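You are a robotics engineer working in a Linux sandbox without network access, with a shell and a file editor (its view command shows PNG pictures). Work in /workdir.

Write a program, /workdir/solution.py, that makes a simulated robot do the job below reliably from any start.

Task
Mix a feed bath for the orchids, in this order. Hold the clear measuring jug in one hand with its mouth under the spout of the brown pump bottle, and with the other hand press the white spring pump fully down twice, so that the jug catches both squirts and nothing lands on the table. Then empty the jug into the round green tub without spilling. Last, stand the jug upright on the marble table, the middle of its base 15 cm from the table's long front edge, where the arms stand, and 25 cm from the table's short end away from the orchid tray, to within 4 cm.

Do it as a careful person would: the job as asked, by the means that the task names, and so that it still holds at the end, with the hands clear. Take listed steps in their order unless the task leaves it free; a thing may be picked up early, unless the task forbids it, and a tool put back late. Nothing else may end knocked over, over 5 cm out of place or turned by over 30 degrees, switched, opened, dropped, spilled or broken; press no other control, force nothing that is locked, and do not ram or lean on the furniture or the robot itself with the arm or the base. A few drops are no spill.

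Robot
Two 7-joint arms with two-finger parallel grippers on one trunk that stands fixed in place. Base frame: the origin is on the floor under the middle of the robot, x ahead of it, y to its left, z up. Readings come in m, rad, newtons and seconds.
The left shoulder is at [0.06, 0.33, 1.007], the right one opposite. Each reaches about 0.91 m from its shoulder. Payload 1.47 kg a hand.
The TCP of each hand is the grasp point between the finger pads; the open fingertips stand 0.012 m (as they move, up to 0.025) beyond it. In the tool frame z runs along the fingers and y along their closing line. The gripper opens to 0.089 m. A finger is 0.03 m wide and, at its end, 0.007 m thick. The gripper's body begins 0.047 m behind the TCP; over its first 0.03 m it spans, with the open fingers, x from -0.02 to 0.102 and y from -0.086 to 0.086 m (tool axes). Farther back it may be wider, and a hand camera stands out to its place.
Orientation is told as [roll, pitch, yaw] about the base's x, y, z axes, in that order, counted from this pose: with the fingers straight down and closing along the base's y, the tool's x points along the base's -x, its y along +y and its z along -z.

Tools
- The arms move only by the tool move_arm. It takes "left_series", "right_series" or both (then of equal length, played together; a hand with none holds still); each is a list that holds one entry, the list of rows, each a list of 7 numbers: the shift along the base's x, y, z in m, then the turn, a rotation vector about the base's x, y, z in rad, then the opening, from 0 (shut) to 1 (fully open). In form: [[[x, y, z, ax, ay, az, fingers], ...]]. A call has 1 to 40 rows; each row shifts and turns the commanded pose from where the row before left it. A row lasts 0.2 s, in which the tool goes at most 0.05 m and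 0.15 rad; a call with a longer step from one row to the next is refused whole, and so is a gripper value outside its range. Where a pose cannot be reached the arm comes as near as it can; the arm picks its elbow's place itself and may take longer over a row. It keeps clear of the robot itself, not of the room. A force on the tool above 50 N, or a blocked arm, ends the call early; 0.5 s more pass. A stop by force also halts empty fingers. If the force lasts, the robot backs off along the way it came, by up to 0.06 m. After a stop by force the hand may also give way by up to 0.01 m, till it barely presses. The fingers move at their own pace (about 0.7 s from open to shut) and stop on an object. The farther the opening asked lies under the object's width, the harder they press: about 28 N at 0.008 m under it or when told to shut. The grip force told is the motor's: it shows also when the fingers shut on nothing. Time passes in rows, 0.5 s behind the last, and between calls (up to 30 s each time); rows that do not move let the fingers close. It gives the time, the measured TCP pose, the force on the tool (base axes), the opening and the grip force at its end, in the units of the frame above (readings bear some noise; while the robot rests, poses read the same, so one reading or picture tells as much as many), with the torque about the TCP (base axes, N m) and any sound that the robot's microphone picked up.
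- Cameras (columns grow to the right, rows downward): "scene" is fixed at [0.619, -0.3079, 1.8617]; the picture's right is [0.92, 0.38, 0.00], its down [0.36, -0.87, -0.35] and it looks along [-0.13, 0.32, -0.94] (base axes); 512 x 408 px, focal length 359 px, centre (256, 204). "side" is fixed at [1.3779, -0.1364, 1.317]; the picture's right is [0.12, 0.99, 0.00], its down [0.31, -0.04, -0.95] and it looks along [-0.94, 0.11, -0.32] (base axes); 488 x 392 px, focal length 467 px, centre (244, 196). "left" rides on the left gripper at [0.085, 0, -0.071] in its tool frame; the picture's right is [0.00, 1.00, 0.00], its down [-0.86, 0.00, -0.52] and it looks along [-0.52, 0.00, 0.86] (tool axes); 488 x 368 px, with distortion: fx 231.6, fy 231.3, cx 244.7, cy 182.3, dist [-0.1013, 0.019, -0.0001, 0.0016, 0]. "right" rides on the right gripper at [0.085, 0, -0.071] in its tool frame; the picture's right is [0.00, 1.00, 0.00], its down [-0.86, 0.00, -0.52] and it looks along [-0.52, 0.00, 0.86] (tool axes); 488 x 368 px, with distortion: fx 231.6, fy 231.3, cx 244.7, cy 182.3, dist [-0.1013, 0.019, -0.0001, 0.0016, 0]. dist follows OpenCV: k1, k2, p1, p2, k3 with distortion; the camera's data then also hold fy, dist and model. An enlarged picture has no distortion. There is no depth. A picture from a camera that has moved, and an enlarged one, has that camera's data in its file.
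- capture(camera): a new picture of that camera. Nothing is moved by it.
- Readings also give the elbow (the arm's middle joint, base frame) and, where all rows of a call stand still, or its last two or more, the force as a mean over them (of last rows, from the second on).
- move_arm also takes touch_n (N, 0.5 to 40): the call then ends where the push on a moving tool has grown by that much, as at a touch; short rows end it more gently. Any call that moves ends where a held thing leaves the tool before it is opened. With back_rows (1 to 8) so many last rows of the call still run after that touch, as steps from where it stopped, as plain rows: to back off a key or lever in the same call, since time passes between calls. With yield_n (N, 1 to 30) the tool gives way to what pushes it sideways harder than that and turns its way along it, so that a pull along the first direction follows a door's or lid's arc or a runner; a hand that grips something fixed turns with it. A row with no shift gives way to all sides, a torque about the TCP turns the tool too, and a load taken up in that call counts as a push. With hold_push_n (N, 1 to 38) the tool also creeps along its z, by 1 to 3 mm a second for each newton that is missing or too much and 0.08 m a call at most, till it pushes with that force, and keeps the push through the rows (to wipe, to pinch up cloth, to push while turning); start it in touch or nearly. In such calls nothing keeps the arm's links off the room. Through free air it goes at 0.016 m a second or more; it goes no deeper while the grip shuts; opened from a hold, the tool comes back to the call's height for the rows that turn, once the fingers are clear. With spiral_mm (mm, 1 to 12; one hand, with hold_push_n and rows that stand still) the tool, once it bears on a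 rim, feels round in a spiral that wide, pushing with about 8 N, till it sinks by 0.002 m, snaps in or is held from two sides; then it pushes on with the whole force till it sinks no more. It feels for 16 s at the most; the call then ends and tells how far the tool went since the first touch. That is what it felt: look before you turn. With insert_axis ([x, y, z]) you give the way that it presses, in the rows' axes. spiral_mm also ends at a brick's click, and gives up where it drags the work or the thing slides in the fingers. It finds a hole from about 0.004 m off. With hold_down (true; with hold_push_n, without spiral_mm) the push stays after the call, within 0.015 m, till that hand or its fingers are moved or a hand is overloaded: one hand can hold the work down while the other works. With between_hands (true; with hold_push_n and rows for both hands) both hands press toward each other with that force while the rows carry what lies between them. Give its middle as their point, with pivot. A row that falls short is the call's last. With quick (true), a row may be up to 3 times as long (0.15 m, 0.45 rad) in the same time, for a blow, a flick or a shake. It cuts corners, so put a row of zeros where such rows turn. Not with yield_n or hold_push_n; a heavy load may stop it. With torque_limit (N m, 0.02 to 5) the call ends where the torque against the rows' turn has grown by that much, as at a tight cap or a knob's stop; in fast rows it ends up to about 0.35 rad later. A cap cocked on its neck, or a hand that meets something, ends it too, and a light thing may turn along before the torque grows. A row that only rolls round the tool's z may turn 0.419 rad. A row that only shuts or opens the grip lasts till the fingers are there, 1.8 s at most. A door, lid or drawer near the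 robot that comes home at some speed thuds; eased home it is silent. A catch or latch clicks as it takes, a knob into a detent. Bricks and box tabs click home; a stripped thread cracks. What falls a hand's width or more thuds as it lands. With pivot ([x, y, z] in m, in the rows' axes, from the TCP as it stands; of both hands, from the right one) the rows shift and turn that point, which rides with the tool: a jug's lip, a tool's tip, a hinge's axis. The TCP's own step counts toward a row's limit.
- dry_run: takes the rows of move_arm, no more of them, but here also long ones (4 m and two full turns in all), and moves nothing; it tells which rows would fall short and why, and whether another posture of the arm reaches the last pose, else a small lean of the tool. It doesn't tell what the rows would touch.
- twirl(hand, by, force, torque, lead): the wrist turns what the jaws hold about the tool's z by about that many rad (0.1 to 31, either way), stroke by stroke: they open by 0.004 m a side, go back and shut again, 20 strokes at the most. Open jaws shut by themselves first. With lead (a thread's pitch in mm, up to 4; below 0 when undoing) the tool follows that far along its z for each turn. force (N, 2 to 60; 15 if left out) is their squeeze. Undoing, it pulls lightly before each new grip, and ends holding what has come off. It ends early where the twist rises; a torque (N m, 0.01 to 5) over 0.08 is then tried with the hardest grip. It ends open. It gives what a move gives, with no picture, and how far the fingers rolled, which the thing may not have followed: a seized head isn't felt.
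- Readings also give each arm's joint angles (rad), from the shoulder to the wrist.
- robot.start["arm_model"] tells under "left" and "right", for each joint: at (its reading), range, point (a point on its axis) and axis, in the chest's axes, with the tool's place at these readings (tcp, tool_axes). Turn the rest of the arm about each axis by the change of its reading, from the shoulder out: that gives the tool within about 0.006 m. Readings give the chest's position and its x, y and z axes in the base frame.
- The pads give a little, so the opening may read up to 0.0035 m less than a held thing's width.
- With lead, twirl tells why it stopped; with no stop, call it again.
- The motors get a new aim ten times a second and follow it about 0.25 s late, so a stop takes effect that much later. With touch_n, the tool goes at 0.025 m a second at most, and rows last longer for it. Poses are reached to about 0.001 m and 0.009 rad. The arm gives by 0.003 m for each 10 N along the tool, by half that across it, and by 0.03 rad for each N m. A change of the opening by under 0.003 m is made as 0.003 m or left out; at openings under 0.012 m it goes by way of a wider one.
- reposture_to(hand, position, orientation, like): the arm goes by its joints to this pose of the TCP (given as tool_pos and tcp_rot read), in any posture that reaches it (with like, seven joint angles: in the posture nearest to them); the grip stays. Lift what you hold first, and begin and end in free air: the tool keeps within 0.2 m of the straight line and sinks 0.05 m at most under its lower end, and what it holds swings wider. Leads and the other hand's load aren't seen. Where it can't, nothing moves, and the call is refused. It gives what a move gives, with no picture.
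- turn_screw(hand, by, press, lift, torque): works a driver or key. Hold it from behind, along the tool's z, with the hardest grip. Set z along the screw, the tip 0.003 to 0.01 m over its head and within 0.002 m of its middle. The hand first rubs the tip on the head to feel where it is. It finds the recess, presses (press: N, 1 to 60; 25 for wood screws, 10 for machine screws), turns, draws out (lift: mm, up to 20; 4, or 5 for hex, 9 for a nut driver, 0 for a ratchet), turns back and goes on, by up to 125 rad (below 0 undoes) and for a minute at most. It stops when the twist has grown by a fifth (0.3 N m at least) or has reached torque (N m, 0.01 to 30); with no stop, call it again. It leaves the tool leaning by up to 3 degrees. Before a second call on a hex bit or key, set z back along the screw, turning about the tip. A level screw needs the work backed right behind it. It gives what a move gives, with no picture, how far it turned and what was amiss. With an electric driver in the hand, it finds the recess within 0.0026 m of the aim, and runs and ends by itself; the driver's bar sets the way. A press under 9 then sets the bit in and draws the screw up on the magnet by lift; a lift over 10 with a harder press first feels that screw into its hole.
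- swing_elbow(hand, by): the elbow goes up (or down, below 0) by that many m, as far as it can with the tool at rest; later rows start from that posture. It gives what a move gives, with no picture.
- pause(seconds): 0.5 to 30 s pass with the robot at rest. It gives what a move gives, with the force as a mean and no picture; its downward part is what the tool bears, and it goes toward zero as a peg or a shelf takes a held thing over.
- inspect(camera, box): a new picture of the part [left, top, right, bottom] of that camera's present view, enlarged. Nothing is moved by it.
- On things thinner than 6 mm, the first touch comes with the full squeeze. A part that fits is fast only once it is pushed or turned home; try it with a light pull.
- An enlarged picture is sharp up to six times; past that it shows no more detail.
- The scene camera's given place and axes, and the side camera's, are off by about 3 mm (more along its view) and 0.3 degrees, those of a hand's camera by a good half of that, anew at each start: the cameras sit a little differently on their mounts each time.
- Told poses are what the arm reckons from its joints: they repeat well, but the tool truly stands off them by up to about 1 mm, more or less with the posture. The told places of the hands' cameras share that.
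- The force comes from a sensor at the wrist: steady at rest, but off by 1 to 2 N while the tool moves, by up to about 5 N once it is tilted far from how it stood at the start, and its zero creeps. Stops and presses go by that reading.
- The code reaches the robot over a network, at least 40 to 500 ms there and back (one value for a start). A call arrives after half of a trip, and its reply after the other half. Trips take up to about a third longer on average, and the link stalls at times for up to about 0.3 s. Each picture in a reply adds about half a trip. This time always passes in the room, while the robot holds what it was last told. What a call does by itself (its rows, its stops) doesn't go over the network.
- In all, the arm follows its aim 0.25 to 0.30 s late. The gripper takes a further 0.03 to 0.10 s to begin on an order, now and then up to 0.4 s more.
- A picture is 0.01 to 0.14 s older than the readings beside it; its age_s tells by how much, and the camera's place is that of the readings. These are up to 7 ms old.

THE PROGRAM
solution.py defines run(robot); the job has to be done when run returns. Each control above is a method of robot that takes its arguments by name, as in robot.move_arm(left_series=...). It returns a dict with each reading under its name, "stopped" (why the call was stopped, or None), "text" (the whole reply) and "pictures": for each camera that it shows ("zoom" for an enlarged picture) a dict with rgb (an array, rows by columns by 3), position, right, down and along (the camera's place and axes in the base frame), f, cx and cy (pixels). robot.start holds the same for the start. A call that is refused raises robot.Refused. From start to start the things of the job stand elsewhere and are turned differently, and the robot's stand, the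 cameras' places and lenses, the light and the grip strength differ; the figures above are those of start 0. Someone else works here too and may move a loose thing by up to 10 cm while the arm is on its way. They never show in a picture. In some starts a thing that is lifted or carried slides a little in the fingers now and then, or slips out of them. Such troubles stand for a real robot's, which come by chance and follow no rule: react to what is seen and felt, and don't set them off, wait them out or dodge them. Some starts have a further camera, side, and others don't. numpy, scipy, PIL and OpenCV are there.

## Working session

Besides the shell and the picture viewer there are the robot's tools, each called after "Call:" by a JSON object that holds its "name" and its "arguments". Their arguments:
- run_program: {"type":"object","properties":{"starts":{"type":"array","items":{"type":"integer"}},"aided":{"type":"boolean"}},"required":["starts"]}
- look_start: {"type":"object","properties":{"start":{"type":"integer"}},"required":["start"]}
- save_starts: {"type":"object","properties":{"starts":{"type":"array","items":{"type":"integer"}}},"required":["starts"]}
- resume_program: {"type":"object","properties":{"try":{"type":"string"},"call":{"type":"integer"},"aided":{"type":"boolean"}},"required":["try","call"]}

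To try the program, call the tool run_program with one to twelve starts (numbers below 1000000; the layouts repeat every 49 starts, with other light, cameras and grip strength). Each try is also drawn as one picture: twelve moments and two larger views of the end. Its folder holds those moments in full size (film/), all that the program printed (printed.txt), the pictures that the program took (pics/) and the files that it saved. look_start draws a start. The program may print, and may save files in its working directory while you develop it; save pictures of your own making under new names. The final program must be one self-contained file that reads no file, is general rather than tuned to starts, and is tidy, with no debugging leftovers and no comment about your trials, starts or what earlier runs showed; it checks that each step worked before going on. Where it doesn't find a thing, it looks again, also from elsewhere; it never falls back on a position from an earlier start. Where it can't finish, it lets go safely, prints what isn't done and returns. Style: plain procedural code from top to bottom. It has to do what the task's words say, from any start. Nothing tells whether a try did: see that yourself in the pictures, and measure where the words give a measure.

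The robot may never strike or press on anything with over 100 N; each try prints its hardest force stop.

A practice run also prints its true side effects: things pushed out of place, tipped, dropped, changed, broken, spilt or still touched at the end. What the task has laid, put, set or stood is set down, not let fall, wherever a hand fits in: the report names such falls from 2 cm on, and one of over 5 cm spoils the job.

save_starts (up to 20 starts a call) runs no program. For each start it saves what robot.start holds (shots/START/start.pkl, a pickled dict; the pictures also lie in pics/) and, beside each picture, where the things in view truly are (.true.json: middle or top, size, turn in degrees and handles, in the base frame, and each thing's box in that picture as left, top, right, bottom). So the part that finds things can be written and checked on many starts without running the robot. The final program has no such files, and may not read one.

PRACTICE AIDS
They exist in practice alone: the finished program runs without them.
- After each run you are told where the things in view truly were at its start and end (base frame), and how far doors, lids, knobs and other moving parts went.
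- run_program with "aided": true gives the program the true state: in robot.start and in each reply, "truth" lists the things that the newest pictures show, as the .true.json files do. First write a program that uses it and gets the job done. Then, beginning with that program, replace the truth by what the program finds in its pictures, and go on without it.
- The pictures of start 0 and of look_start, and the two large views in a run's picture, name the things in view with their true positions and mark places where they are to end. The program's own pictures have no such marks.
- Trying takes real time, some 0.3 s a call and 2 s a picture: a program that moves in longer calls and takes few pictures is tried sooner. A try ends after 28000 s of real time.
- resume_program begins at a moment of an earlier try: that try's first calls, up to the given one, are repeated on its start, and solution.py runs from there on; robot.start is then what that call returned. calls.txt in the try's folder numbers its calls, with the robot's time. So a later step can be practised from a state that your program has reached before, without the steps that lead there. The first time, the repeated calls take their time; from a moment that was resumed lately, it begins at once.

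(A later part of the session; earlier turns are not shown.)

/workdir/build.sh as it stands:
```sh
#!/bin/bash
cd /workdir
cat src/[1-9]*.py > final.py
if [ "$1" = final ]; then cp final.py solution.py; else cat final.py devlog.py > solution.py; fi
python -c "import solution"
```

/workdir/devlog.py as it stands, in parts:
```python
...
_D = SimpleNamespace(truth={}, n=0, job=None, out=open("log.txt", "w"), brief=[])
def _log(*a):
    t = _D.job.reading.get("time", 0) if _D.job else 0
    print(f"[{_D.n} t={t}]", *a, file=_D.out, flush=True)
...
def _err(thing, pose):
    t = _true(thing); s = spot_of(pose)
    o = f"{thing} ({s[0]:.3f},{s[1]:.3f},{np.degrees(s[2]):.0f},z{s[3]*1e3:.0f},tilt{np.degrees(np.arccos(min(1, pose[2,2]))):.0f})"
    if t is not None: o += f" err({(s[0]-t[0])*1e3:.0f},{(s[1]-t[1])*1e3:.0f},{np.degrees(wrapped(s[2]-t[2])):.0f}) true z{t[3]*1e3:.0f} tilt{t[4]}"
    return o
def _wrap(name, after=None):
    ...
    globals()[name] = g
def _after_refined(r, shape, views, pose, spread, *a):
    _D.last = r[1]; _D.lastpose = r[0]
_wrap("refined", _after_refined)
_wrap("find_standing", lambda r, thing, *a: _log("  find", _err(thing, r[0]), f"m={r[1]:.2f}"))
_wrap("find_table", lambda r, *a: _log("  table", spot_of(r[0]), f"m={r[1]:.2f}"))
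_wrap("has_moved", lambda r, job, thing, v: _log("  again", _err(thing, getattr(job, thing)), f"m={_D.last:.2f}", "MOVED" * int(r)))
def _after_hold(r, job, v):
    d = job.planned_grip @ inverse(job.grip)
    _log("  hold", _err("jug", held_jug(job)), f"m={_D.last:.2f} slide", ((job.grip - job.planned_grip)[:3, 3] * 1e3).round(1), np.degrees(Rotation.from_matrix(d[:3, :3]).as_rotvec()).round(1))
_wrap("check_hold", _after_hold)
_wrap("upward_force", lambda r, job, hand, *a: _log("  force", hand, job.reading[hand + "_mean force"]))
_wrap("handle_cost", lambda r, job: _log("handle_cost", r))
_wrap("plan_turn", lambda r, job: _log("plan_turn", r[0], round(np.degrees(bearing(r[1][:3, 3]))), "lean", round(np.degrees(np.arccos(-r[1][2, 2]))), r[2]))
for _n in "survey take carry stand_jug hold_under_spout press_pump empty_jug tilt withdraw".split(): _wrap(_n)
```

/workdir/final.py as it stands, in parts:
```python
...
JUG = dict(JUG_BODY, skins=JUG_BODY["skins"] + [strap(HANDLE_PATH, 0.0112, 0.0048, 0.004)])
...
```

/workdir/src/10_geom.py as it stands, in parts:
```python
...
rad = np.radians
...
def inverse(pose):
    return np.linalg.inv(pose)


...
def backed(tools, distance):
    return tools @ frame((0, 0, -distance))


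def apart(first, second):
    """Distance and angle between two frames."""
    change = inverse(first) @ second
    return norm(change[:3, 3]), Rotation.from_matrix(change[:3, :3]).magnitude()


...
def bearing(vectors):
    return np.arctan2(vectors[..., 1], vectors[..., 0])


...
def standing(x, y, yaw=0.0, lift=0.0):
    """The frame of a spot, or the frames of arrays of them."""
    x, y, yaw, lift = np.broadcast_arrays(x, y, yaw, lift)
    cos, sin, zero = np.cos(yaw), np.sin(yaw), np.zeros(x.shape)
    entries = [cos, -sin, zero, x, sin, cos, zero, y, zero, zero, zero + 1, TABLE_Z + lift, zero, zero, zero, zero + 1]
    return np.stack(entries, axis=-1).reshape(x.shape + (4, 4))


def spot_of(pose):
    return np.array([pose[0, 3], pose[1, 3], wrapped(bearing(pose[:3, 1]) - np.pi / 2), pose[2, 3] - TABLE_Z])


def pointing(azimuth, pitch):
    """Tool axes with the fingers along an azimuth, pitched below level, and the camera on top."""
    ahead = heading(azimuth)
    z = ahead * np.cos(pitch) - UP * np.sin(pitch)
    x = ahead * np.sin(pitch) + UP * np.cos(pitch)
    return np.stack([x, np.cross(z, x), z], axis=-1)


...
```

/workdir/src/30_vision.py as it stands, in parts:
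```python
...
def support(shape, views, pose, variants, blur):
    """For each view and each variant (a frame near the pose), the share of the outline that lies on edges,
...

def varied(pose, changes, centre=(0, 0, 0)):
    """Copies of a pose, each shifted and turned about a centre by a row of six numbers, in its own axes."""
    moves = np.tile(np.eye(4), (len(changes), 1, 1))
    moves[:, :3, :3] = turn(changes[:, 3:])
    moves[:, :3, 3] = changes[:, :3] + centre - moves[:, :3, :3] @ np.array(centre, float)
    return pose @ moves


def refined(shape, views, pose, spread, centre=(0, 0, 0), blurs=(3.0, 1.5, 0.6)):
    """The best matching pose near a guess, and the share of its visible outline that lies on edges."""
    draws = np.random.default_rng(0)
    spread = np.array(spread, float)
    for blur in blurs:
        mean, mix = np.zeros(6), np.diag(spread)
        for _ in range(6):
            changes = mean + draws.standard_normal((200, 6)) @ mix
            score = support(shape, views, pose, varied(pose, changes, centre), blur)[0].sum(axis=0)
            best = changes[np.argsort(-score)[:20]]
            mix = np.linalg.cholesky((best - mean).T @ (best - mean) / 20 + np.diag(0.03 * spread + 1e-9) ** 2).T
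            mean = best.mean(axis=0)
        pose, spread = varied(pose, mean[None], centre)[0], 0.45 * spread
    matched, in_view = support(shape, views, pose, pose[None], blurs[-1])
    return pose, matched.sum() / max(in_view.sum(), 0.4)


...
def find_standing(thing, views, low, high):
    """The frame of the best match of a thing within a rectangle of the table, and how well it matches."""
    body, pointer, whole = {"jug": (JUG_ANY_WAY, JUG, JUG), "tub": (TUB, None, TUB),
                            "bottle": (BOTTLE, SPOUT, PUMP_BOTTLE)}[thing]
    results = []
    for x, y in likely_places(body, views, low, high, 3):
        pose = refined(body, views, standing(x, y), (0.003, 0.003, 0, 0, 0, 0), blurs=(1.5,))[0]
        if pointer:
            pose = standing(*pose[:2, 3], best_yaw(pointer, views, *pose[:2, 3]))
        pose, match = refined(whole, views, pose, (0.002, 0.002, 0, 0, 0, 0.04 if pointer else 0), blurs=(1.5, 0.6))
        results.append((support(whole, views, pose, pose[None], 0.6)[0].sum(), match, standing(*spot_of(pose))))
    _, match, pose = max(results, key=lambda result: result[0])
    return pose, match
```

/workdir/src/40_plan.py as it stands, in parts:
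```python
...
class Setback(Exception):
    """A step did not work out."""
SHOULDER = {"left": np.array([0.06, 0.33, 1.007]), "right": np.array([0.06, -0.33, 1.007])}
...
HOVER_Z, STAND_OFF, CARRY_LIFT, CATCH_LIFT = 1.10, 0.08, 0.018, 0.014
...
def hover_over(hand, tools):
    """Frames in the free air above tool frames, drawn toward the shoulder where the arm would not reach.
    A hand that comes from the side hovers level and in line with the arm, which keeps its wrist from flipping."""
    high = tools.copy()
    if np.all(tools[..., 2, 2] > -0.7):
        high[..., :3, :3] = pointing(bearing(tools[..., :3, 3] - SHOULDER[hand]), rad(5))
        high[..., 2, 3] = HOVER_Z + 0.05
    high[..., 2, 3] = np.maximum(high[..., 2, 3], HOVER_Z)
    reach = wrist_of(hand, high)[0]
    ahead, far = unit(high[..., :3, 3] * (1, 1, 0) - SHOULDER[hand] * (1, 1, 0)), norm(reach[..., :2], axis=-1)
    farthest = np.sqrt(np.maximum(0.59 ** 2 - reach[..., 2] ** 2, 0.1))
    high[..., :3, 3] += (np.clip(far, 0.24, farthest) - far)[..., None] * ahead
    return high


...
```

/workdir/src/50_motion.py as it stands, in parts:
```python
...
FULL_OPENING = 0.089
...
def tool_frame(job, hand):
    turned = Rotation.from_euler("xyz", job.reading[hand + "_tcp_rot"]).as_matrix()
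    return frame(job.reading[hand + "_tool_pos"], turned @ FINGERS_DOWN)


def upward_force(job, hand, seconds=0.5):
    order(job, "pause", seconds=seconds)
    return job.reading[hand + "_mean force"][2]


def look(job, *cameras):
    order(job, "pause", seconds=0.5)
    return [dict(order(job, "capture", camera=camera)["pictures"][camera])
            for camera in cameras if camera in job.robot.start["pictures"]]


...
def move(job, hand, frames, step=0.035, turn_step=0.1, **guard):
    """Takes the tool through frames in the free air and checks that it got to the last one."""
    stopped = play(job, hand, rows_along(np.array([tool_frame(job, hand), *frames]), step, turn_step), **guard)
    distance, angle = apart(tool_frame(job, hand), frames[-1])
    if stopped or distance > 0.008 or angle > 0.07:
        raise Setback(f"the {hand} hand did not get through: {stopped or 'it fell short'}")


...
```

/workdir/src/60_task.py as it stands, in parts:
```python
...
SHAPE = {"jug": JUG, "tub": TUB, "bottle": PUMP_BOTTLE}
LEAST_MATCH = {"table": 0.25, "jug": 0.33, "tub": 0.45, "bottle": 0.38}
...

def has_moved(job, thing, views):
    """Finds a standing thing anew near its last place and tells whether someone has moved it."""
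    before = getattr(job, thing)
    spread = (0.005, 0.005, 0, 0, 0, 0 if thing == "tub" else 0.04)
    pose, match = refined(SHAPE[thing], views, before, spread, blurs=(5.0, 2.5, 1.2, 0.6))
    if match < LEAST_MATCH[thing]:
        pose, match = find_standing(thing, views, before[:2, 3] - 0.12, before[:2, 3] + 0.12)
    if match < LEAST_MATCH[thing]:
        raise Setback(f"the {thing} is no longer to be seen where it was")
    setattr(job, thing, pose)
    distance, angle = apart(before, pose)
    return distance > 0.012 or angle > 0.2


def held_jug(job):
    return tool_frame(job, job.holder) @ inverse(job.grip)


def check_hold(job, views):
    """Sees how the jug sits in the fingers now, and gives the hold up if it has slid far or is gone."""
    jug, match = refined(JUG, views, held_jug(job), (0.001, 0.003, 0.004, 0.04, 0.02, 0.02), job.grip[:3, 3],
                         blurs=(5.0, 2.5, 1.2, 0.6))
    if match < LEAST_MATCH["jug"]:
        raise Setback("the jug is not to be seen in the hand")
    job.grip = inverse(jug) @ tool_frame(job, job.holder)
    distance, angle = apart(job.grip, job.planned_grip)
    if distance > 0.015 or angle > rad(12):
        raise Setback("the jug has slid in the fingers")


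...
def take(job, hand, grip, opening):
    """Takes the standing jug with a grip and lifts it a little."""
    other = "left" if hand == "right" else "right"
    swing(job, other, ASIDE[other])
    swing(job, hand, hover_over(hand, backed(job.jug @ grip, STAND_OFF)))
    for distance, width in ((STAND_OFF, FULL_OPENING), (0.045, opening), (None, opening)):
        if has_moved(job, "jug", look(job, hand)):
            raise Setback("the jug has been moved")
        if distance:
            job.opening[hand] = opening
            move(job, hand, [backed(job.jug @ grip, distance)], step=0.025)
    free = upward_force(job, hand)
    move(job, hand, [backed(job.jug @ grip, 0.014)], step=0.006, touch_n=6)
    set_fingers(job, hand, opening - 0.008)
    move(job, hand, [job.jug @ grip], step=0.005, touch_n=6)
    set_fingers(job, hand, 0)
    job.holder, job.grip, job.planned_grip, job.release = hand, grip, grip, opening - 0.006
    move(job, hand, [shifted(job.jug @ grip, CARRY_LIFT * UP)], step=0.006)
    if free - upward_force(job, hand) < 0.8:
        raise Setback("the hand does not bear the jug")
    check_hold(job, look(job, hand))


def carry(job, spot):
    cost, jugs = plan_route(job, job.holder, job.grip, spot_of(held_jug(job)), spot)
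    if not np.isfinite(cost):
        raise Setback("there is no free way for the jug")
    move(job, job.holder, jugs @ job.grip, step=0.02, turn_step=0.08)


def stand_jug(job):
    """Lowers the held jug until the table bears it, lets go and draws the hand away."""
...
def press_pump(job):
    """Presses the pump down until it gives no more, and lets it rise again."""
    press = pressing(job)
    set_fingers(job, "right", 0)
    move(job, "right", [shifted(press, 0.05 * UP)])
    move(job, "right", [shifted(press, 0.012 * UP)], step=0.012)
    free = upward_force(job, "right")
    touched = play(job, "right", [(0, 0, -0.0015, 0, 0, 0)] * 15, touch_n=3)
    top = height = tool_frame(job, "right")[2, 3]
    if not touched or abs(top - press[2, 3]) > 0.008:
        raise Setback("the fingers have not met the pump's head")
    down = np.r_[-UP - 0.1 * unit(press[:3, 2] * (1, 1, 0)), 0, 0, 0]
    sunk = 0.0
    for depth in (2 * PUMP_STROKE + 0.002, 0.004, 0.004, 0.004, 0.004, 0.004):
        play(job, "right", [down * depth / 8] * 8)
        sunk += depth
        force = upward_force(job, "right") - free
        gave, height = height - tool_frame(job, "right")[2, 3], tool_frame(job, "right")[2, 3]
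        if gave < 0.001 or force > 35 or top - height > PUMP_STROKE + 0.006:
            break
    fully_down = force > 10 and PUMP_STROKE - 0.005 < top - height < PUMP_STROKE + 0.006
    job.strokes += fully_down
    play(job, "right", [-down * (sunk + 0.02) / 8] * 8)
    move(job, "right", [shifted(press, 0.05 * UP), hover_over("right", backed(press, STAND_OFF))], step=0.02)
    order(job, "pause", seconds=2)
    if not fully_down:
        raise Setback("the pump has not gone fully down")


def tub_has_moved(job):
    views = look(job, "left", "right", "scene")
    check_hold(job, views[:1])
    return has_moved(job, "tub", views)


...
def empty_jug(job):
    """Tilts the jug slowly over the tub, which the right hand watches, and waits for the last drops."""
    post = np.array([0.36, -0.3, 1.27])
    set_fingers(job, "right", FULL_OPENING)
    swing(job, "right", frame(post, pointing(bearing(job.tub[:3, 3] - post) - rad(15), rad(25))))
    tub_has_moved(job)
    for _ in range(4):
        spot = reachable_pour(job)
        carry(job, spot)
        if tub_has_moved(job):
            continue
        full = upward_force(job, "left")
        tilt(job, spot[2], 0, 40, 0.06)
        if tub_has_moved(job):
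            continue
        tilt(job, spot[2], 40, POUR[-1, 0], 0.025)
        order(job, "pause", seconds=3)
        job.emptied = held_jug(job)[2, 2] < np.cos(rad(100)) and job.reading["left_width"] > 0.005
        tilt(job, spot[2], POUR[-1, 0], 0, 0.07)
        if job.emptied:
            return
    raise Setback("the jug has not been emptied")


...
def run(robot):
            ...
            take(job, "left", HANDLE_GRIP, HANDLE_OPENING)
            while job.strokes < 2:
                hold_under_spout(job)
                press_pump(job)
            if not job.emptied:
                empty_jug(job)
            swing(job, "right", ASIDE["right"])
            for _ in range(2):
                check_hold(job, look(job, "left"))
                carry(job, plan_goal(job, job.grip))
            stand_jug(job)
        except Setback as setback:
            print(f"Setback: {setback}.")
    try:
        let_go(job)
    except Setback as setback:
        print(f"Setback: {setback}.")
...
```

```bash
cd /workdir && python - <<'E'
import re
def sub(path, old, new, count=1):
    s=open(path).read()
    assert s.count(old)>=1, (path, old)
    open(path,'w').write(s.replace(old,new) if count==0 else s.replace(old,new,count))

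# --- vision: refined gives only the pose; match_of gives the share
sub('src/30_vision.py','''def varied(pose''','''def match_of(shape, views, pose):
    """The share of a shape's visible outline that lies on edges."""
    matched, in_view = support(shape, views, pose, pose[None], 0.6)
    return matched.sum() / max(in_view.sum(), 0.4)


def varied(pose''')
sub('src/30_vision.py','''    """The best matching pose near a guess, and the share of its visible outline that lies on edges."""''','''    """The best matching pose near a guess."""''')
sub('src/30_vision.py','''    matched, in_view = support(shape, views, pose, pose[None], blurs[-1])
    return pose, matched.sum() / max(in_view.sum(), 0.4)
''','''    return pose
''')
sub('src/30_vision.py','''blurs=(1.5,))[0]''','''blurs=(1.5,))''')
sub('src/30_vision.py','''        pose, match = refined(whole, views, pose, (0.002, 0.002, 0, 0, 0, 0.04 if pointer else 0), blurs=(1.5, 0.6))
        results.append((support(whole, views, pose, pose[None], 0.6)[0].sum(), match, standing(*spot_of(pose))))
    _, match, pose = max(results, key=lambda result: result[0])
    return pose, match
''','''        results.append(refined(whole, views, pose, (0.002, 0.002, 0, 0, 0, 0.04 if pointer else 0), blurs=(1.5, 0.6)))
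    best = max(results, key=lambda pose: support(whole, views, pose, pose[None], 0.6)[0].sum())
    return best, match_of(whole, views, best)
''')

# --- hover
sub('src/40_plan.py','''    A hand that comes from the side hovers level and in line with the arm, which keeps its wrist from flipping."""
    high = tools.copy()
    if np.all(tools[..., 2, 2] > -0.7):
        high[..., :3, :3] = pointing(bearing(tools[..., :3, 3] - SHOULDER[hand]), rad(5))
        high[..., 2, 3] = HOVER_Z + 0.05
''','''    A hand that comes from the side hovers in line with the arm, which keeps its wrist from flipping."""
    high = tools.copy()
    if np.all(tools[..., 2, 2] > -0.7):
        high[..., :3, :3] = pointing(bearing(tools[..., :3, 3] - SHOULDER[hand]), rad(18))
        high[..., 2, 3] = HOVER_Z + 0.03
''')

# --- task
sub('src/60_task.py','''def has_moved(job, thing, views):''','''def shows(views, thing, pose):
    """Whether at least one view, which nothing blocks, shows the thing at a pose."""
    return max(match_of(SHAPE[thing], [view], pose) for view in views) >= LEAST_MATCH[thing]


def has_moved(job, thing, views):''')
sub('src/60_task.py','''    pose, match = refined(SHAPE[thing], views, before, spread, blurs=(5.0, 2.5, 1.2, 0.6))
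    if match < LEAST_MATCH[thing]:
        pose, match = find_standing(thing, views, before[:2, 3] - 0.12, before[:2, 3] + 0.12)
    if match < LEAST_MATCH[thing]:
''','''    pose = refined(SHAPE[thing], views, before, spread, blurs=(5.0, 2.5, 1.2, 0.6))
    if not shows(views, thing, pose):
        pose = find_standing(thing, views, before[:2, 3] - 0.12, before[:2, 3] + 0.12)[0]
    if not shows(views, thing, pose):
''')
sub('src/60_task.py','''    jug, match = refined(JUG, views, held_jug(job), (0.001, 0.003, 0.004, 0.04, 0.02, 0.02), job.grip[:3, 3],
                         blurs=(5.0, 2.5, 1.2, 0.6))
    if match < LEAST_MATCH["jug"]:
        raise Setback("the jug is not to be seen in the hand")
    job.grip = inverse(jug) @ tool_frame(job, job.holder)
    distance, angle = apart(job.grip, job.planned_grip)
    if distance > 0.015 or angle > rad(12):
''','''    jug = refined(JUG, views, held_jug(job), (0.001, 0.003, 0.004, 0.04, 0.02, 0.02), job.grip[:3, 3],
                  blurs=(5.0, 2.5, 1.2, 0.6))
    if not shows(views, "jug", jug):
        raise Setback("the jug is not to be seen in the hand")
    grip = inverse(jug) @ tool_frame(job, job.holder)
    distance, angle = apart(grip, job.grip)
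    if distance > 0.010 or angle > rad(6):
        job.grip = grip
    distance, angle = apart(job.grip, job.planned_grip)
    if distance > 0.025 or angle > rad(15):
''')
sub('src/60_task.py','''    for distance, width in ((STAND_OFF, FULL_OPENING), (0.045, opening), (None, opening)):
        if has_moved(job, "jug", look(job, hand)):
            raise Setback("the jug has been moved")
        if distance:
            job.opening[hand] = opening
            move(job, hand, [backed(job.jug @ grip, distance)], step=0.025)
    free''','''    job.opening[hand] = opening
    for distance in (STAND_OFF, 0.045, 0.045):
        if has_moved(job, "jug", look(job, hand, other)):
            raise Setback("the jug has been moved")
        move(job, hand, [backed(job.jug @ grip, distance)], step=0.025)
    free''')
sub('src/60_task.py','''        raise Setback("the hand does not bear the jug")
    check_hold(job, look(job, hand))
''','''        raise Setback("the hand does not bear the jug")
    check_hold(job, look(job, hand, other))
''')
sub('src/60_task.py','''    check_hold(job, look(job, hand))
    carry(job, spot)
    stand_jug(job)
''','''    check_hold(job, look(job, "left", "right"))
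    carry(job, spot)
    stand_jug(job)
''')
sub('src/60_task.py','''    job.strokes += fully_down''','''    job.strokes += int(fully_down)''')
sub('src/60_task.py','''    check_hold(job, views[:1])''','''    check_hold(job, views[:2])''')
sub('src/60_task.py','''        full = upward_force(job, "left")
''','')
sub('src/60_task.py','''        job.emptied = held_jug(job)[2, 2] < np.cos(rad(100)) and job.reading["left_width"] > 0.005''','''        job.emptied = bool(held_jug(job)[2, 2] < np.cos(rad(100)) and job.reading["left_width"] > 0.005)''')
sub('src/60_task.py','''                check_hold(job, look(job, "left"))''','''                check_hold(job, look(job, "left", "right"))''')

# --- dev log
s=open('devlog.py').read()
a=s.index('def _after_refined')
s=s[:a]+'''def _after_refined(r, shape, views, pose, spread, *a):
    _D.last = [round(match_of(shape, [v], r), 2) for v in views]; _D.lastpose = r
_wrap("refined", _after_refined)
_wrap("find_standing", lambda r, thing, views, *a: _log("  find", _err(thing, r[0]), f"m={r[1]:.2f}", [round(float(match_of(SHAPE[thing], [v], r[0])), 2) for v in views]))
_wrap("find_table", lambda r, *a: _log("  table", spot_of(r[0]), f"m={r[1]:.2f}"))
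_wrap("has_moved", lambda r, job, thing, views: _log("  again", _err(thing, getattr(job, thing)), "m", [round(float(match_of(SHAPE[thing], [v], getattr(job, thing))), 2) for v in views], "MOVED" * int(r)))
_check_hold = check_hold
def check_hold(job, v):
    g0 = job.grip
    try: return _check_hold(job, v)
    except Setback as e:
        _log("SETBACK in check_hold", e); raise
    finally:
        g = inverse(_D.lastpose) @ tool_frame(job, job.holder); d = job.planned_grip @ inverse(g)
        _log("  hold", _err("jug", _D.lastpose), "m", [float(x) for x in _D.last], "slide", ((g - job.planned_grip)[:3, 3] * 1e3).round(1), np.degrees(Rotation.from_matrix(d[:3, :3]).as_rotvec()).round(1), "UPDATED" * (g0 is not job.grip))
import pickle as _pickle, os as _os
def _after_look(r, job, *cams):
    _os.makedirs("looks", exist_ok=True)
    _pickle.dump(dict(views=[{k: (cv2.imencode(".png", x)[1] if k == "rgb" else x) for k, x in v.items()} for v in r], cams=cams, truth=dict(_D.truth), n=_D.n, holder=job.holder, grip=getattr(job, "grip", None), tools={h: tool_frame(job, h) for h in SHOULDER}), open(f"looks/{_D.n:03d}.pkl", "wb"))
_wrap("look", _after_look)
_wrap("upward_force", lambda r, job, hand, *a: _log("  force", hand, job.reading[hand + "_mean force"]))
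_wrap("handle_cost", lambda r, job: _log("handle_cost", r))
_wrap("plan_turn", lambda r, job: _log("plan_turn", r[0], round(np.degrees(bearing(r[1][:3, 3]))), "lean", round(np.degrees(np.arccos(-r[1][2, 2]))), r[2]))
for _n in "survey take carry stand_jug hold_under_spout press_pump empty_jug tilt withdraw".split(): _wrap(_n)
'''
open('devlog.py','w').write(s)
E
./build.sh && python t3.py | cut -c1-230
```

```text
0 J(0.729,-0.021,179) h=1.32 TURN r at-50 lean24 a=0.09 ->(0.680,-0.010,-139) r=0.2 z=0.02 h=0.00 catch(0.616,-0.154,-121) r=1.0 off=28 gap=12 pour(0.642,0.089,-86) r=1.2 goal(0.630,-0.360,-170) r=1.5  3.1s
1 J(0.536,-0.023,-74) h=0.88 TURN l at-105 lean4 a=0.00 ->(0.540,-0.040,-128) r=0.1 z=0.02 h=0.00 catch(0.566,-0.096,-150) r=0.8 off=28 gap=12 pour(0.577,0.055,-90) r=1.1 goal(0.580,-0.310,-161) r=1.5  3.2s
2 J(0.455,-0.196,116) h=inf TURN r at75 lean4 a=0.00 ->(0.460,-0.190,-152) r=0.0 z=0.02 h=0.00 catch(0.516,-0.046,-150) r=0.9 off=28 gap=12 pour(0.522,0.112,-84) r=1.4 goal(0.530,-0.260,-161) r=1.7  3.2s
3 J(0.668,-0.255,-22) h=inf TURN r at-50 lean13 a=0.08 ->(0.630,-0.240,-135) r=0.1 z=0.02 h=0.00 catch(0.566,-0.096,-150) r=1.0 off=28 gap=12 pour(0.605,0.095,-85) r=1.0 goal(0.580,-0.310,-161) r=1.4  2.9s
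4 J(0.522,-0.228,-120) h=0.26 catch(0.566,-0.050,-147) r=0.9 off=28 gap=12 pour(0.563,0.040,-96) r=0.9 goal(0.580,-0.260,-159) r=1.1  0.9s
5 J(0.526,-0.259,-46) h=inf TURN r at-135 lean4 a=0.00 ->(0.520,-0.230,-151) r=0.1 z=0.02 h=0.00 catch(0.516,-0.046,-150) r=1.0 off=28 gap=12 pour(0.603,0.215,-73) r=1.3 goal(0.530,-0.260,-161) r=1.7  2.9s
6 J(0.452,-0.143,-43) h=inf TURN l at-105 lean4 a=0.09 ->(0.460,-0.150,-140) r=0.0 z=0.02 h=0.00 catch(0.516,-0.046,-150) r=0.8 off=28 gap=12 pour(0.615,0.268,-54) r=1.7 goal(0.530,-0.260,-161) r=2.0  2.9s
7 J(0.557,-0.249,-38) h=inf TURN r at-50 lean4 a=0.00 ->(0.570,-0.200,-136) r=0.1 z=0.02 h=0.00 catch(0.566,-0.096,-150) r=0.9 off=28 gap=12 pour(0.530,-0.051,-106) r=0.8 goal(0.580,-0.310,-161) r=1.1  2.8s
8 J(0.510,-0.232,176) h=0.50 catch(0.566,-0.154,-144) r=0.8 off=28 gap=12 pour(0.515,-0.115,-112) r=0.8 goal(0.580,-0.360,-163) r=0.9  0.9s
9 J(0.494,-0.133,40) h=inf TURN r at135 lean4 a=0.06 ->(0.510,-0.190,-159) r=0.2 z=0.02 h=0.00 catch(0.566,-0.050,-147) r=0.8 off=28 gap=12 pour(0.637,0.190,-76) r=1.2 goal(0.580,-0.260,-159) r=1.6  2.8s
10 J(0.558,-0.107,-92) h=0.72 TURN r at-105 lean4 a=0.00 ->(0.560,-0.120,-132) r=0.1 z=0.02 h=0.00 catch(0.616,-0.100,-148) r=0.7 off=28 gap=12 pour(0.730,0.244,-76) r=1.4 goal(0.630,-0.310,-158) r=1.6  2.7s
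11 J(0.606,0.077,-41) h=inf TURN l at-135 lean4 a=0.04 ->(0.600,0.080,-115) r=0.0 z=0.02 h=0.01 catch(0.566,-0.096,-150) r=1.0 off=28 gap=12 pour(0.636,0.238,-71) r=1.3 goal(0.580,-0.310,-161) r=1.7  2.8s
12 J(0.449,-0.085,-95) h=0.82 TURN l at-105 lean4 a=0.00 ->(0.460,-0.130,-139) r=0.1 z=0.02 h=0.00 catch(0.516,-0.150,-146) r=0.7 off=28 gap=12 pour(0.457,-0.044,-99) r=1.1 goal(0.530,-0.360,-166) r=1.4  3.0s
13 J(0.544,-0.254,33) h=inf TURN r at135 lean4 a=0.00 ->(0.560,-0.240,-149) r=0.0 z=0.02 h=0.00 catch(0.624,-0.116,-118) r=1.4 off=26 gap=4 pour(0.528,-0.150,-101) r=1.5 goal(0.630,-0.310,-158) r=1.1  2.8s
14 J(0.530,0.090,-152) h=1.01 TURN l at-135 lean4 a=0.00 ->(0.570,0.030,-120) r=0.1 z=0.02 h=0.02 catch(0.566,-0.154,-144) r=0.9 off=28 gap=12 pour(0.597,0.160,-74) r=1.4 goal(0.580,-0.360,-163) r=1.8  2.9s
15 J(0.537,-0.105,117) h=inf TURN r at75 lean4 a=0.00 ->(0.540,-0.110,-153) r=0.2 z=0.02 h=0.00 catch(0.566,-0.050,-147) r=0.8 off=28 gap=12 pour(0.546,0.092,-86) r=1.0 goal(0.580,-0.260,-159) r=1.4  2.9s
16 J(0.511,-0.118,68) h=inf TURN r at135 lean4 a=0.00 ->(0.510,-0.240,-162) r=0.3 z=0.02 h=0.00 catch(0.566,-0.096,-150) r=0.9 off=28 gap=12 pour(0.563,0.007,-100) r=0.9 goal(0.580,-0.310,-161) r=1.1  2.9s
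17 J(0.455,-0.079,-73) h=0.89 TURN l at-105 lean4 a=0.00 ->(0.460,-0.120,-138) r=0.1 z=0.02 h=0.00 catch(0.516,-0.104,-144) r=0.7 off=28 gap=12 pour(0.576,0.143,-71) r=1.5 goal(0.530,-0.310,-164) r=1.8  2.7s
18 J(0.536,-0.143,-83) h=0.91 TURN r at-105 lean4 a=0.00 ->(0.560,-0.130,-133) r=0.1 z=0.02 h=0.00 catch(0.616,-0.154,-121) r=0.7 off=28 gap=12 pour(0.597,0.080,-87) r=1.2 goal(0.630,-0.360,-170) r=1.5  2.7s
19 J(0.531,-0.246,125) h=inf TURN r at135 lean4 a=0.00 ->(0.510,-0.240,-162) r=0.0 z=0.02 h=0.00 catch(0.566,-0.096,-150) r=0.9 off=28 gap=12 pour(0.643,0.256,-69) r=1.4 goal(0.580,-0.310,-161) r=1.7  2.7s
20 J(0.522,-0.120,75) h=inf TURN r at105 lean4 a=0.01 ->(0.540,-0.200,-158) r=0.3 z=0.02 h=0.00 catch(0.566,-0.096,-150) r=0.8 off=28 gap=12 pour(0.610,0.198,-70) r=1.4 goal(0.580,-0.310,-161) r=1.8  2.7s
21 J(0.591,-0.250,-42) h=inf TURN r at-50 lean4 a=0.00 ->(0.590,-0.240,-137) r=0.0 z=0.02 h=0.00 catch(0.616,-0.100,-148) r=0.9 off=28 gap=12 pour(0.618,0.114,-83) r=1.1 goal(0.630,-0.310,-158) r=1.4  2.9s
22 J(0.664,-0.303,7) h=inf TURN r at-50 lean13 a=0.10 ->(0.570,-0.250,-139) r=0.2 z=0.02 h=0.00 catch(0.566,-0.154,-144) r=0.8 off=28 gap=12 pour(0.568,0.013,-94) r=1.0 goal(0.580,-0.360,-163) r=1.3  3.0s
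23 J(0.515,-0.186,128) h=2.41 TURN r at105 lean4 a=0.00 ->(0.510,-0.200,-160) r=0.0 z=0.02 h=0.00 catch(0.566,-0.096,-150) r=0.8 off=28 gap=12 pour(0.532,-0.051,-116) r=0.8 goal(0.580,-0.310,-161) r=0.9  3.0s
24 J(0.649,-0.265,167) h=inf TURN r at50 lean4 a=0.00 ->(0.580,-0.240,-158) r=0.4 z=0.02 h=0.00 catch(0.516,-0.104,-144) r=1.0 off=28 gap=12 pour(0.613,0.254,-51) r=1.8 goal(0.530,-0.310,-164) r=2.2  2.9s
25 J(0.503,0.097,-86) h=0.76 TURN l at-75 lean4 a=0.00 ->(0.540,-0.030,-127) r=0.5 z=0.02 h=0.01 catch(0.566,-0.050,-147) r=0.7 off=28 gap=12 pour(0.617,0.220,-72) r=1.3 goal(0.580,-0.260,-159) r=1.6  2.9s
26 J(0.497,-0.101,106) h=inf TURN r at105 lean4 a=0.00 ->(0.510,-0.150,-157) r=0.1 z=0.02 h=0.00 catch(0.566,-0.050,-147) r=0.8 off=28 gap=12 pour(0.544,0.030,-98) r=0.8 goal(0.580,-0.260,-159) r=1.1  2.9s
27 J(0.474,-0.249,-154) h=0.00 catch(0.516,-0.150,-146) r=0.8 off=28 gap=12 pour(0.484,-0.109,-118) r=0.8 goal(0.530,-0.360,-166) r=1.0  0.9s
28 J(0.524,-0.123,174) h=0.78 TURN r at-75 lean4 a=0.00 ->(0.540,-0.130,-134) r=0.4 z=0.02 h=0.00 catch(0.566,-0.154,-144) r=0.7 off=28 gap=12 pour(0.585,0.061,-89) r=1.1 goal(0.580,-0.360,-163) r=1.4  2.7s
29 J(0.506,-0.145,18) h=inf TURN r at135 lean4 a=0.00 ->(0.510,-0.200,-150) r=0.8 z=0.02 h=0.00 catch(0.566,-0.096,-150) r=0.8 off=28 gap=12 pour(0.631,0.226,-72) r=1.3 goal(0.580,-0.310,-161) r=1.7  2.7s
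30 J(0.508,-0.249,17) h=inf TURN r at-50 lean4 a=0.00 ->(0.510,-0.240,-142) r=0.0 z=0.02 h=0.00 catch(0.566,-0.096,-150) r=0.9 off=28 gap=12 pour(0.572,0.132,-77) r=1.3 goal(0.580,-0.310,-161) r=1.7  2.8s
31 J(0.558,-0.301,-156) h=0.00 catch(0.566,-0.154,-144) r=0.9 off=28 gap=12 pour(0.667,0.204,-75) r=1.4 goal(0.580,-0.360,-163) r=1.7  0.9s
32 J(0.561,0.063,-6) h=inf TURN l at-105 lean4 a=0.09 ->(0.590,0.040,-119) r=0.1 z=0.02 h=0.00 catch(0.616,-0.100,-148) r=0.9 off=28 gap=12 pour(0.676,0.244,-71) r=1.4 goal(0.630,-0.310,-158) r=1.6  2.9s
33 J(0.515,-0.250,124) h=inf TURN r at-75 lean4 a=0.00 ->(0.510,-0.230,-151) r=0.0 z=0.02 h=0.00 catch(0.566,-0.050,-147) r=0.9 off=28 gap=12 pour(0.657,0.267,-68) r=1.3 goal(0.580,-0.260,-159) r=1.6  2.9s
34 J(0.443,-0.071,-73) h=0.89 TURN l at-105 lean4 a=0.00 ->(0.460,-0.120,-138) r=0.1 z=0.02 h=0.00 catch(0.516,-0.104,-144) r=0.7 off=28 gap=12 pour(0.508,0.064,-77) r=1.7 goal(0.530,-0.310,-164) r=2.0  2.9s
35 J(0.563,-0.004,-134) h=0.05 catch(0.616,-0.050,-124) r=0.7 off=28 gap=12 pour(0.694,0.271,-69) r=1.3 goal(0.630,-0.260,-156) r=1.6  1.0s
36 J(0.557,-0.215,-161) h=0.01 catch(0.516,-0.046,-150) r=1.0 off=28 gap=12 pour(0.509,0.014,-100) r=1.1 goal(0.530,-0.260,-161) r=1.3  1.0s
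37 J(0.568,-0.073,152) h=0.88 TURN r at75 lean4 a=0.00 ->(0.560,-0.110,-151) r=0.2 z=0.02 h=0.00 catch(0.616,-0.050,-124) r=0.8 off=28 gap=12 pour(0.611,0.079,-92) r=0.9 goal(0.630,-0.260,-156) r=1.1  3.0s
38 J(0.539,-0.207,80) h=inf TURN r at105 lean4 a=0.00 ->(0.540,-0.190,-157) r=0.0 z=0.02 h=0.00 catch(0.566,-0.050,-147) r=0.8 off=28 gap=12 pour(0.685,0.328,-63) r=1.5 goal(0.580,-0.260,-159) r=1.8  3.0s
39 J(0.586,0.021,-179) h=0.88 TURN l at-50 lean4 a=0.00 ->(0.560,0.000,-123) r=0.1 z=0.02 h=0.01 catch(0.616,-0.100,-148) r=0.8 off=28 gap=12 pour(0.634,0.118,-83) r=1.1 goal(0.630,-0.310,-158) r=1.4  3.0s
40 J(0.586,-0.202,-155) h=0.00 catch(0.616,-0.050,-124) r=0.9 off=28 gap=12 pour(0.640,0.114,-88) r=1.2 goal(0.630,-0.260,-156) r=1.5  0.9s
41 J(0.556,-0.348,-81) h=inf TURN r at-135 lean4 a=0.00 ->(0.550,-0.330,-163) r=0.0 z=0.02 h=0.00 catch(0.516,-0.150,-146) r=1.0 off=28 gap=12 pour(0.490,-0.033,-97) r=1.1 goal(0.530,-0.360,-166) r=1.4  3.0s
42 J(0.640,-0.228,-170) h=0.26 catch(0.616,-0.050,-124) r=1.0 off=28 gap=12 pour(0.625,0.112,-88) r=1.0 goal(0.630,-0.260,-156) r=1.3  0.9s
43 J(0.566,-0.195,13) h=inf TURN r at-50 lean4 a=0.09 ->(0.590,-0.150,-132) r=0.1 z=0.02 h=0.00 catch(0.616,-0.050,-124) r=0.8 off=28 gap=12 pour(0.679,0.325,-63) r=1.4 goal(0.630,-0.260,-156) r=1.7  3.0s
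44 J(0.579,-0.332,-83) h=inf TURN r at-105 lean4 a=0.00 ->(0.570,-0.280,-150) r=0.1 z=0.02 h=0.00 catch(0.566,-0.096,-150) r=1.0 off=28 gap=12 pour(0.514,-0.003,-97) r=0.9 goal(0.580,-0.310,-161) r=1.2  3.0s
45 J(0.530,-0.213,-4) h=inf TURN r at-75 lean4 a=0.00 ->(0.590,-0.250,-128) r=0.2 z=0.02 h=0.04 catch(0.616,-0.154,-121) r=0.8 off=28 gap=12 pour(0.578,-0.057,-100) r=0.9 goal(0.630,-0.360,-170) r=1.2  3.0s
46 J(0.524,-0.131,151) h=0.89 TURN r at50 lean4 a=0.00 ->(0.510,-0.120,-155) r=0.3 z=0.02 h=0.00 catch(0.566,-0.096,-150) r=0.8 off=28 gap=12 pour(0.587,0.159,-79) r=1.2 goal(0.580,-0.310,-161) r=1.6  2.9s
47 J(0.571,-0.200,-159) h=0.01 catch(0.566,-0.050,-147) r=0.9 off=28 gap=12 pour(0.671,0.286,-67) r=1.4 goal(0.580,-0.260,-159) r=1.7  1.0s
48 J(0.459,-0.265,-20) h=inf TURN r at-135 lean4 a=0.00 ->(0.460,-0.240,-145) r=0.1 z=0.02 h=0.00 catch(0.516,-0.104,-144) r=0.8 off=28 gap=12 pour(0.476,-0.058,-104) r=0.9 goal(0.530,-0.310,-164) r=1.2  3.1s
```

Call:
{"name": "run_program", "arguments": {"starts": [34,0,4,13], "aided": true}}

```text
start 34: the program ran to its end; ended at 243 s after 150 calls; force stops 0; side effects: none; picture: runs/013_start34/film.png
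truly, at the start (base frame, m): measuring jug middle [0.447, -0.085, 0.852], turned -73.0 degrees; feed pump middle [0.615, -0.1, 0.974], slid to -0.0 (shut 0.0, open 0.013); soaking tub middle [0.466, 0.245, 0.831], turned -105.0 degrees; marble table front strip top [0.515, 0.09, 0.78], turned -90.0 degrees
truly, at the end (base frame, m): measuring jug middle [0.518, -0.319, 0.852], turned -165.0 degrees; feed pump middle [0.615, -0.1, 0.974], slid to -0.0 (shut 0.0, open 0.013); soaking tub middle [0.466, 0.245, 0.831], turned -105.0 degrees; marble table front strip top [0.515, 0.09, 0.78], turned -90.0 degrees
truly, parts that move: feed pump slides from 0 (shut) to 13 (open) mm: -0 at the start, -0 to 13 on the way, -0 at the end; plant mister trigger turns from 0 (shut) to 20 (open) degrees: -0 at the start, -0 to -0 on the way, -0 at the end; long orchid leaf turns from -60 (shut) to 70 (open) degrees: -0 at the start, -0 to -0 on the way, -0 at the end; kitchen scale tare button slides from 0 (shut) to 2 (open) mm: -0 at the start, -0 to -0 on the way, -0 at the end
Done: both squirts are caught, the jug is emptied into the tub and stands at its place.

start 0: the program ran to its end; ended at 796 s after 611 calls; force stops 0; side effects: none; picture: runs/013_start0/film.png
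truly, at the start (base frame, m): measuring jug middle [0.714, -0.021, 0.852], turned 179.0 degrees; feed pump middle [0.715, -0.15, 0.974], slid to -0.0 (shut 0.0, open 0.013); soaking tub middle [0.628, 0.274, 0.831], turned 90.0 degrees; marble table front strip top [0.615, 0.04, 0.78], turned -90.0 degrees
truly, at the end (base frame, m): measuring jug middle [0.639, 0.058, 0.852], turned -104.0 degrees; feed pump middle [0.715, -0.15, 0.974], slid to -0.0 (shut 0.0, open 0.013); soaking tub middle [0.628, 0.274, 0.831], turned 90.0 degrees; marble table front strip top [0.615, 0.04, 0.78], turned -90.0 degrees; orchid feed bottle middle [0.73, -0.15, 0.861], turned -90.0 degrees
truly, parts that move: feed pump slides from 0 (shut) to 13 (open) mm: -0 at the start, -0 to 13 on the way, -0 at the end; plant mister trigger turns from 0 (shut) to 20 (open) degrees: -0 at the start, -0 to -0 on the way, -0 at the end; long orchid leaf turns from -60 (shut) to 70 (open) degrees: -0 at the start, -0 to -0 on the way, -0 at the end
Setback: the tub is no longer to be seen where it was.
Setback: the tub is no longer to be seen where it was.
Setback: the tub is no longer to be seen where it was.
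Setback: the tub is no longer to be seen where it was.
Setback: the left hand did not get through: it fell short.
Setback: the left hand did not get through: it fell short.
Setback: the left hand did not get through: it fell short.
Setback: the tub is no longer to be seen where it was.
Setback: the tub is no longer to be seen where it was.
Setback: the tub is no longer to be seen where it was.
Setback: the tub is no longer to be seen where it was.
Setback: the tub is no longer to be seen where it was.
Setback: the tub is no longer to be seen where it was.
Not done: the jug is not emptied; the jug is not seen to stand at its place.

start 4: the program ran to its end; ended at 203 s after 110 calls; force stops 0; side effects: none; picture: runs/013_start4/film.png
truly, at the start (base frame, m): measuring jug middle [0.515, -0.241, 0.852], turned -120.0 degrees; feed pump middle [0.665, -0.05, 0.974], slid to -0.0 (shut 0.0, open 0.013); soaking tub middle [0.584, 0.225, 0.831], turned 168.0 degrees; marble table front strip top [0.565, 0.14, 0.78], turned -90.0 degrees
truly, at the end (base frame, m): measuring jug middle [0.561, -0.25, 0.852], turned -158.0 degrees; feed pump middle [0.665, -0.05, 0.974], slid to -0.0 (shut 0.0, open 0.013); soaking tub middle [0.584, 0.225, 0.831], turned 168.0 degrees; marble table front strip top [0.565, 0.14, 0.78], turned -90.0 degrees
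truly, parts that move: feed pump slides from 0 (shut) to 13 (open) mm: -0 at the start, -0 to 13 on the way, -0 at the end; kitchen scale tare button slides from 0 (shut) to 2 (open) mm: -0 at the start, -0 to -0 on the way, -0 at the end; light meter key slides from 0 (shut) to 2 (open) mm: -0 at the start, -0 to -0 on the way, -0 at the end; plant mister trigger turns from 0 (shut) to 20 (open) degrees: -0 at the start, -0 to -0 on the way, -0 at the end
Done: both squirts are caught, the jug is emptied into the tub and stands at its place.

start 13: the program ran to its end; ended at 251 s after 151 calls; force stops 0; side effects: none; picture: runs/013_start13/film.png
truly, at the start (base frame, m): measuring jug middle [0.557, -0.246, 0.852], turned 33.0 degrees; feed pump middle [0.715, -0.1, 0.974], slid to -0.0 (shut 0.0, open 0.013); soaking tub middle [0.562, 0.033, 0.831], turned -88.0 degrees; marble table front strip top [0.615, 0.09, 0.78], turned -90.0 degrees
truly, at the end (base frame, m): measuring jug middle [0.613, -0.315, 0.852], turned -157.0 degrees; feed pump middle [0.715, -0.1, 0.974], slid to -0.0 (shut 0.0, open 0.013); soaking tub middle [0.562, 0.033, 0.831], turned -88.0 degrees; marble table front strip top [0.615, 0.09, 0.78], turned -90.0 degrees
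truly, parts that move: feed pump slides from 0 (shut) to 13 (open) mm: -0 at the start, -0 to 13 on the way, -0 at the end; kitchen scale tare button slides from 0 (shut) to 2 (open) mm: -0 at the start, -0 to -0 on the way, -0 at the end; plant mister trigger turns from 0 (shut) to 20 (open) degrees: -0 at the start, -0 to -0 on the way, -0 at the end
Done: both squirts are caught, the jug is emptied into the tub and stands at its place.
```

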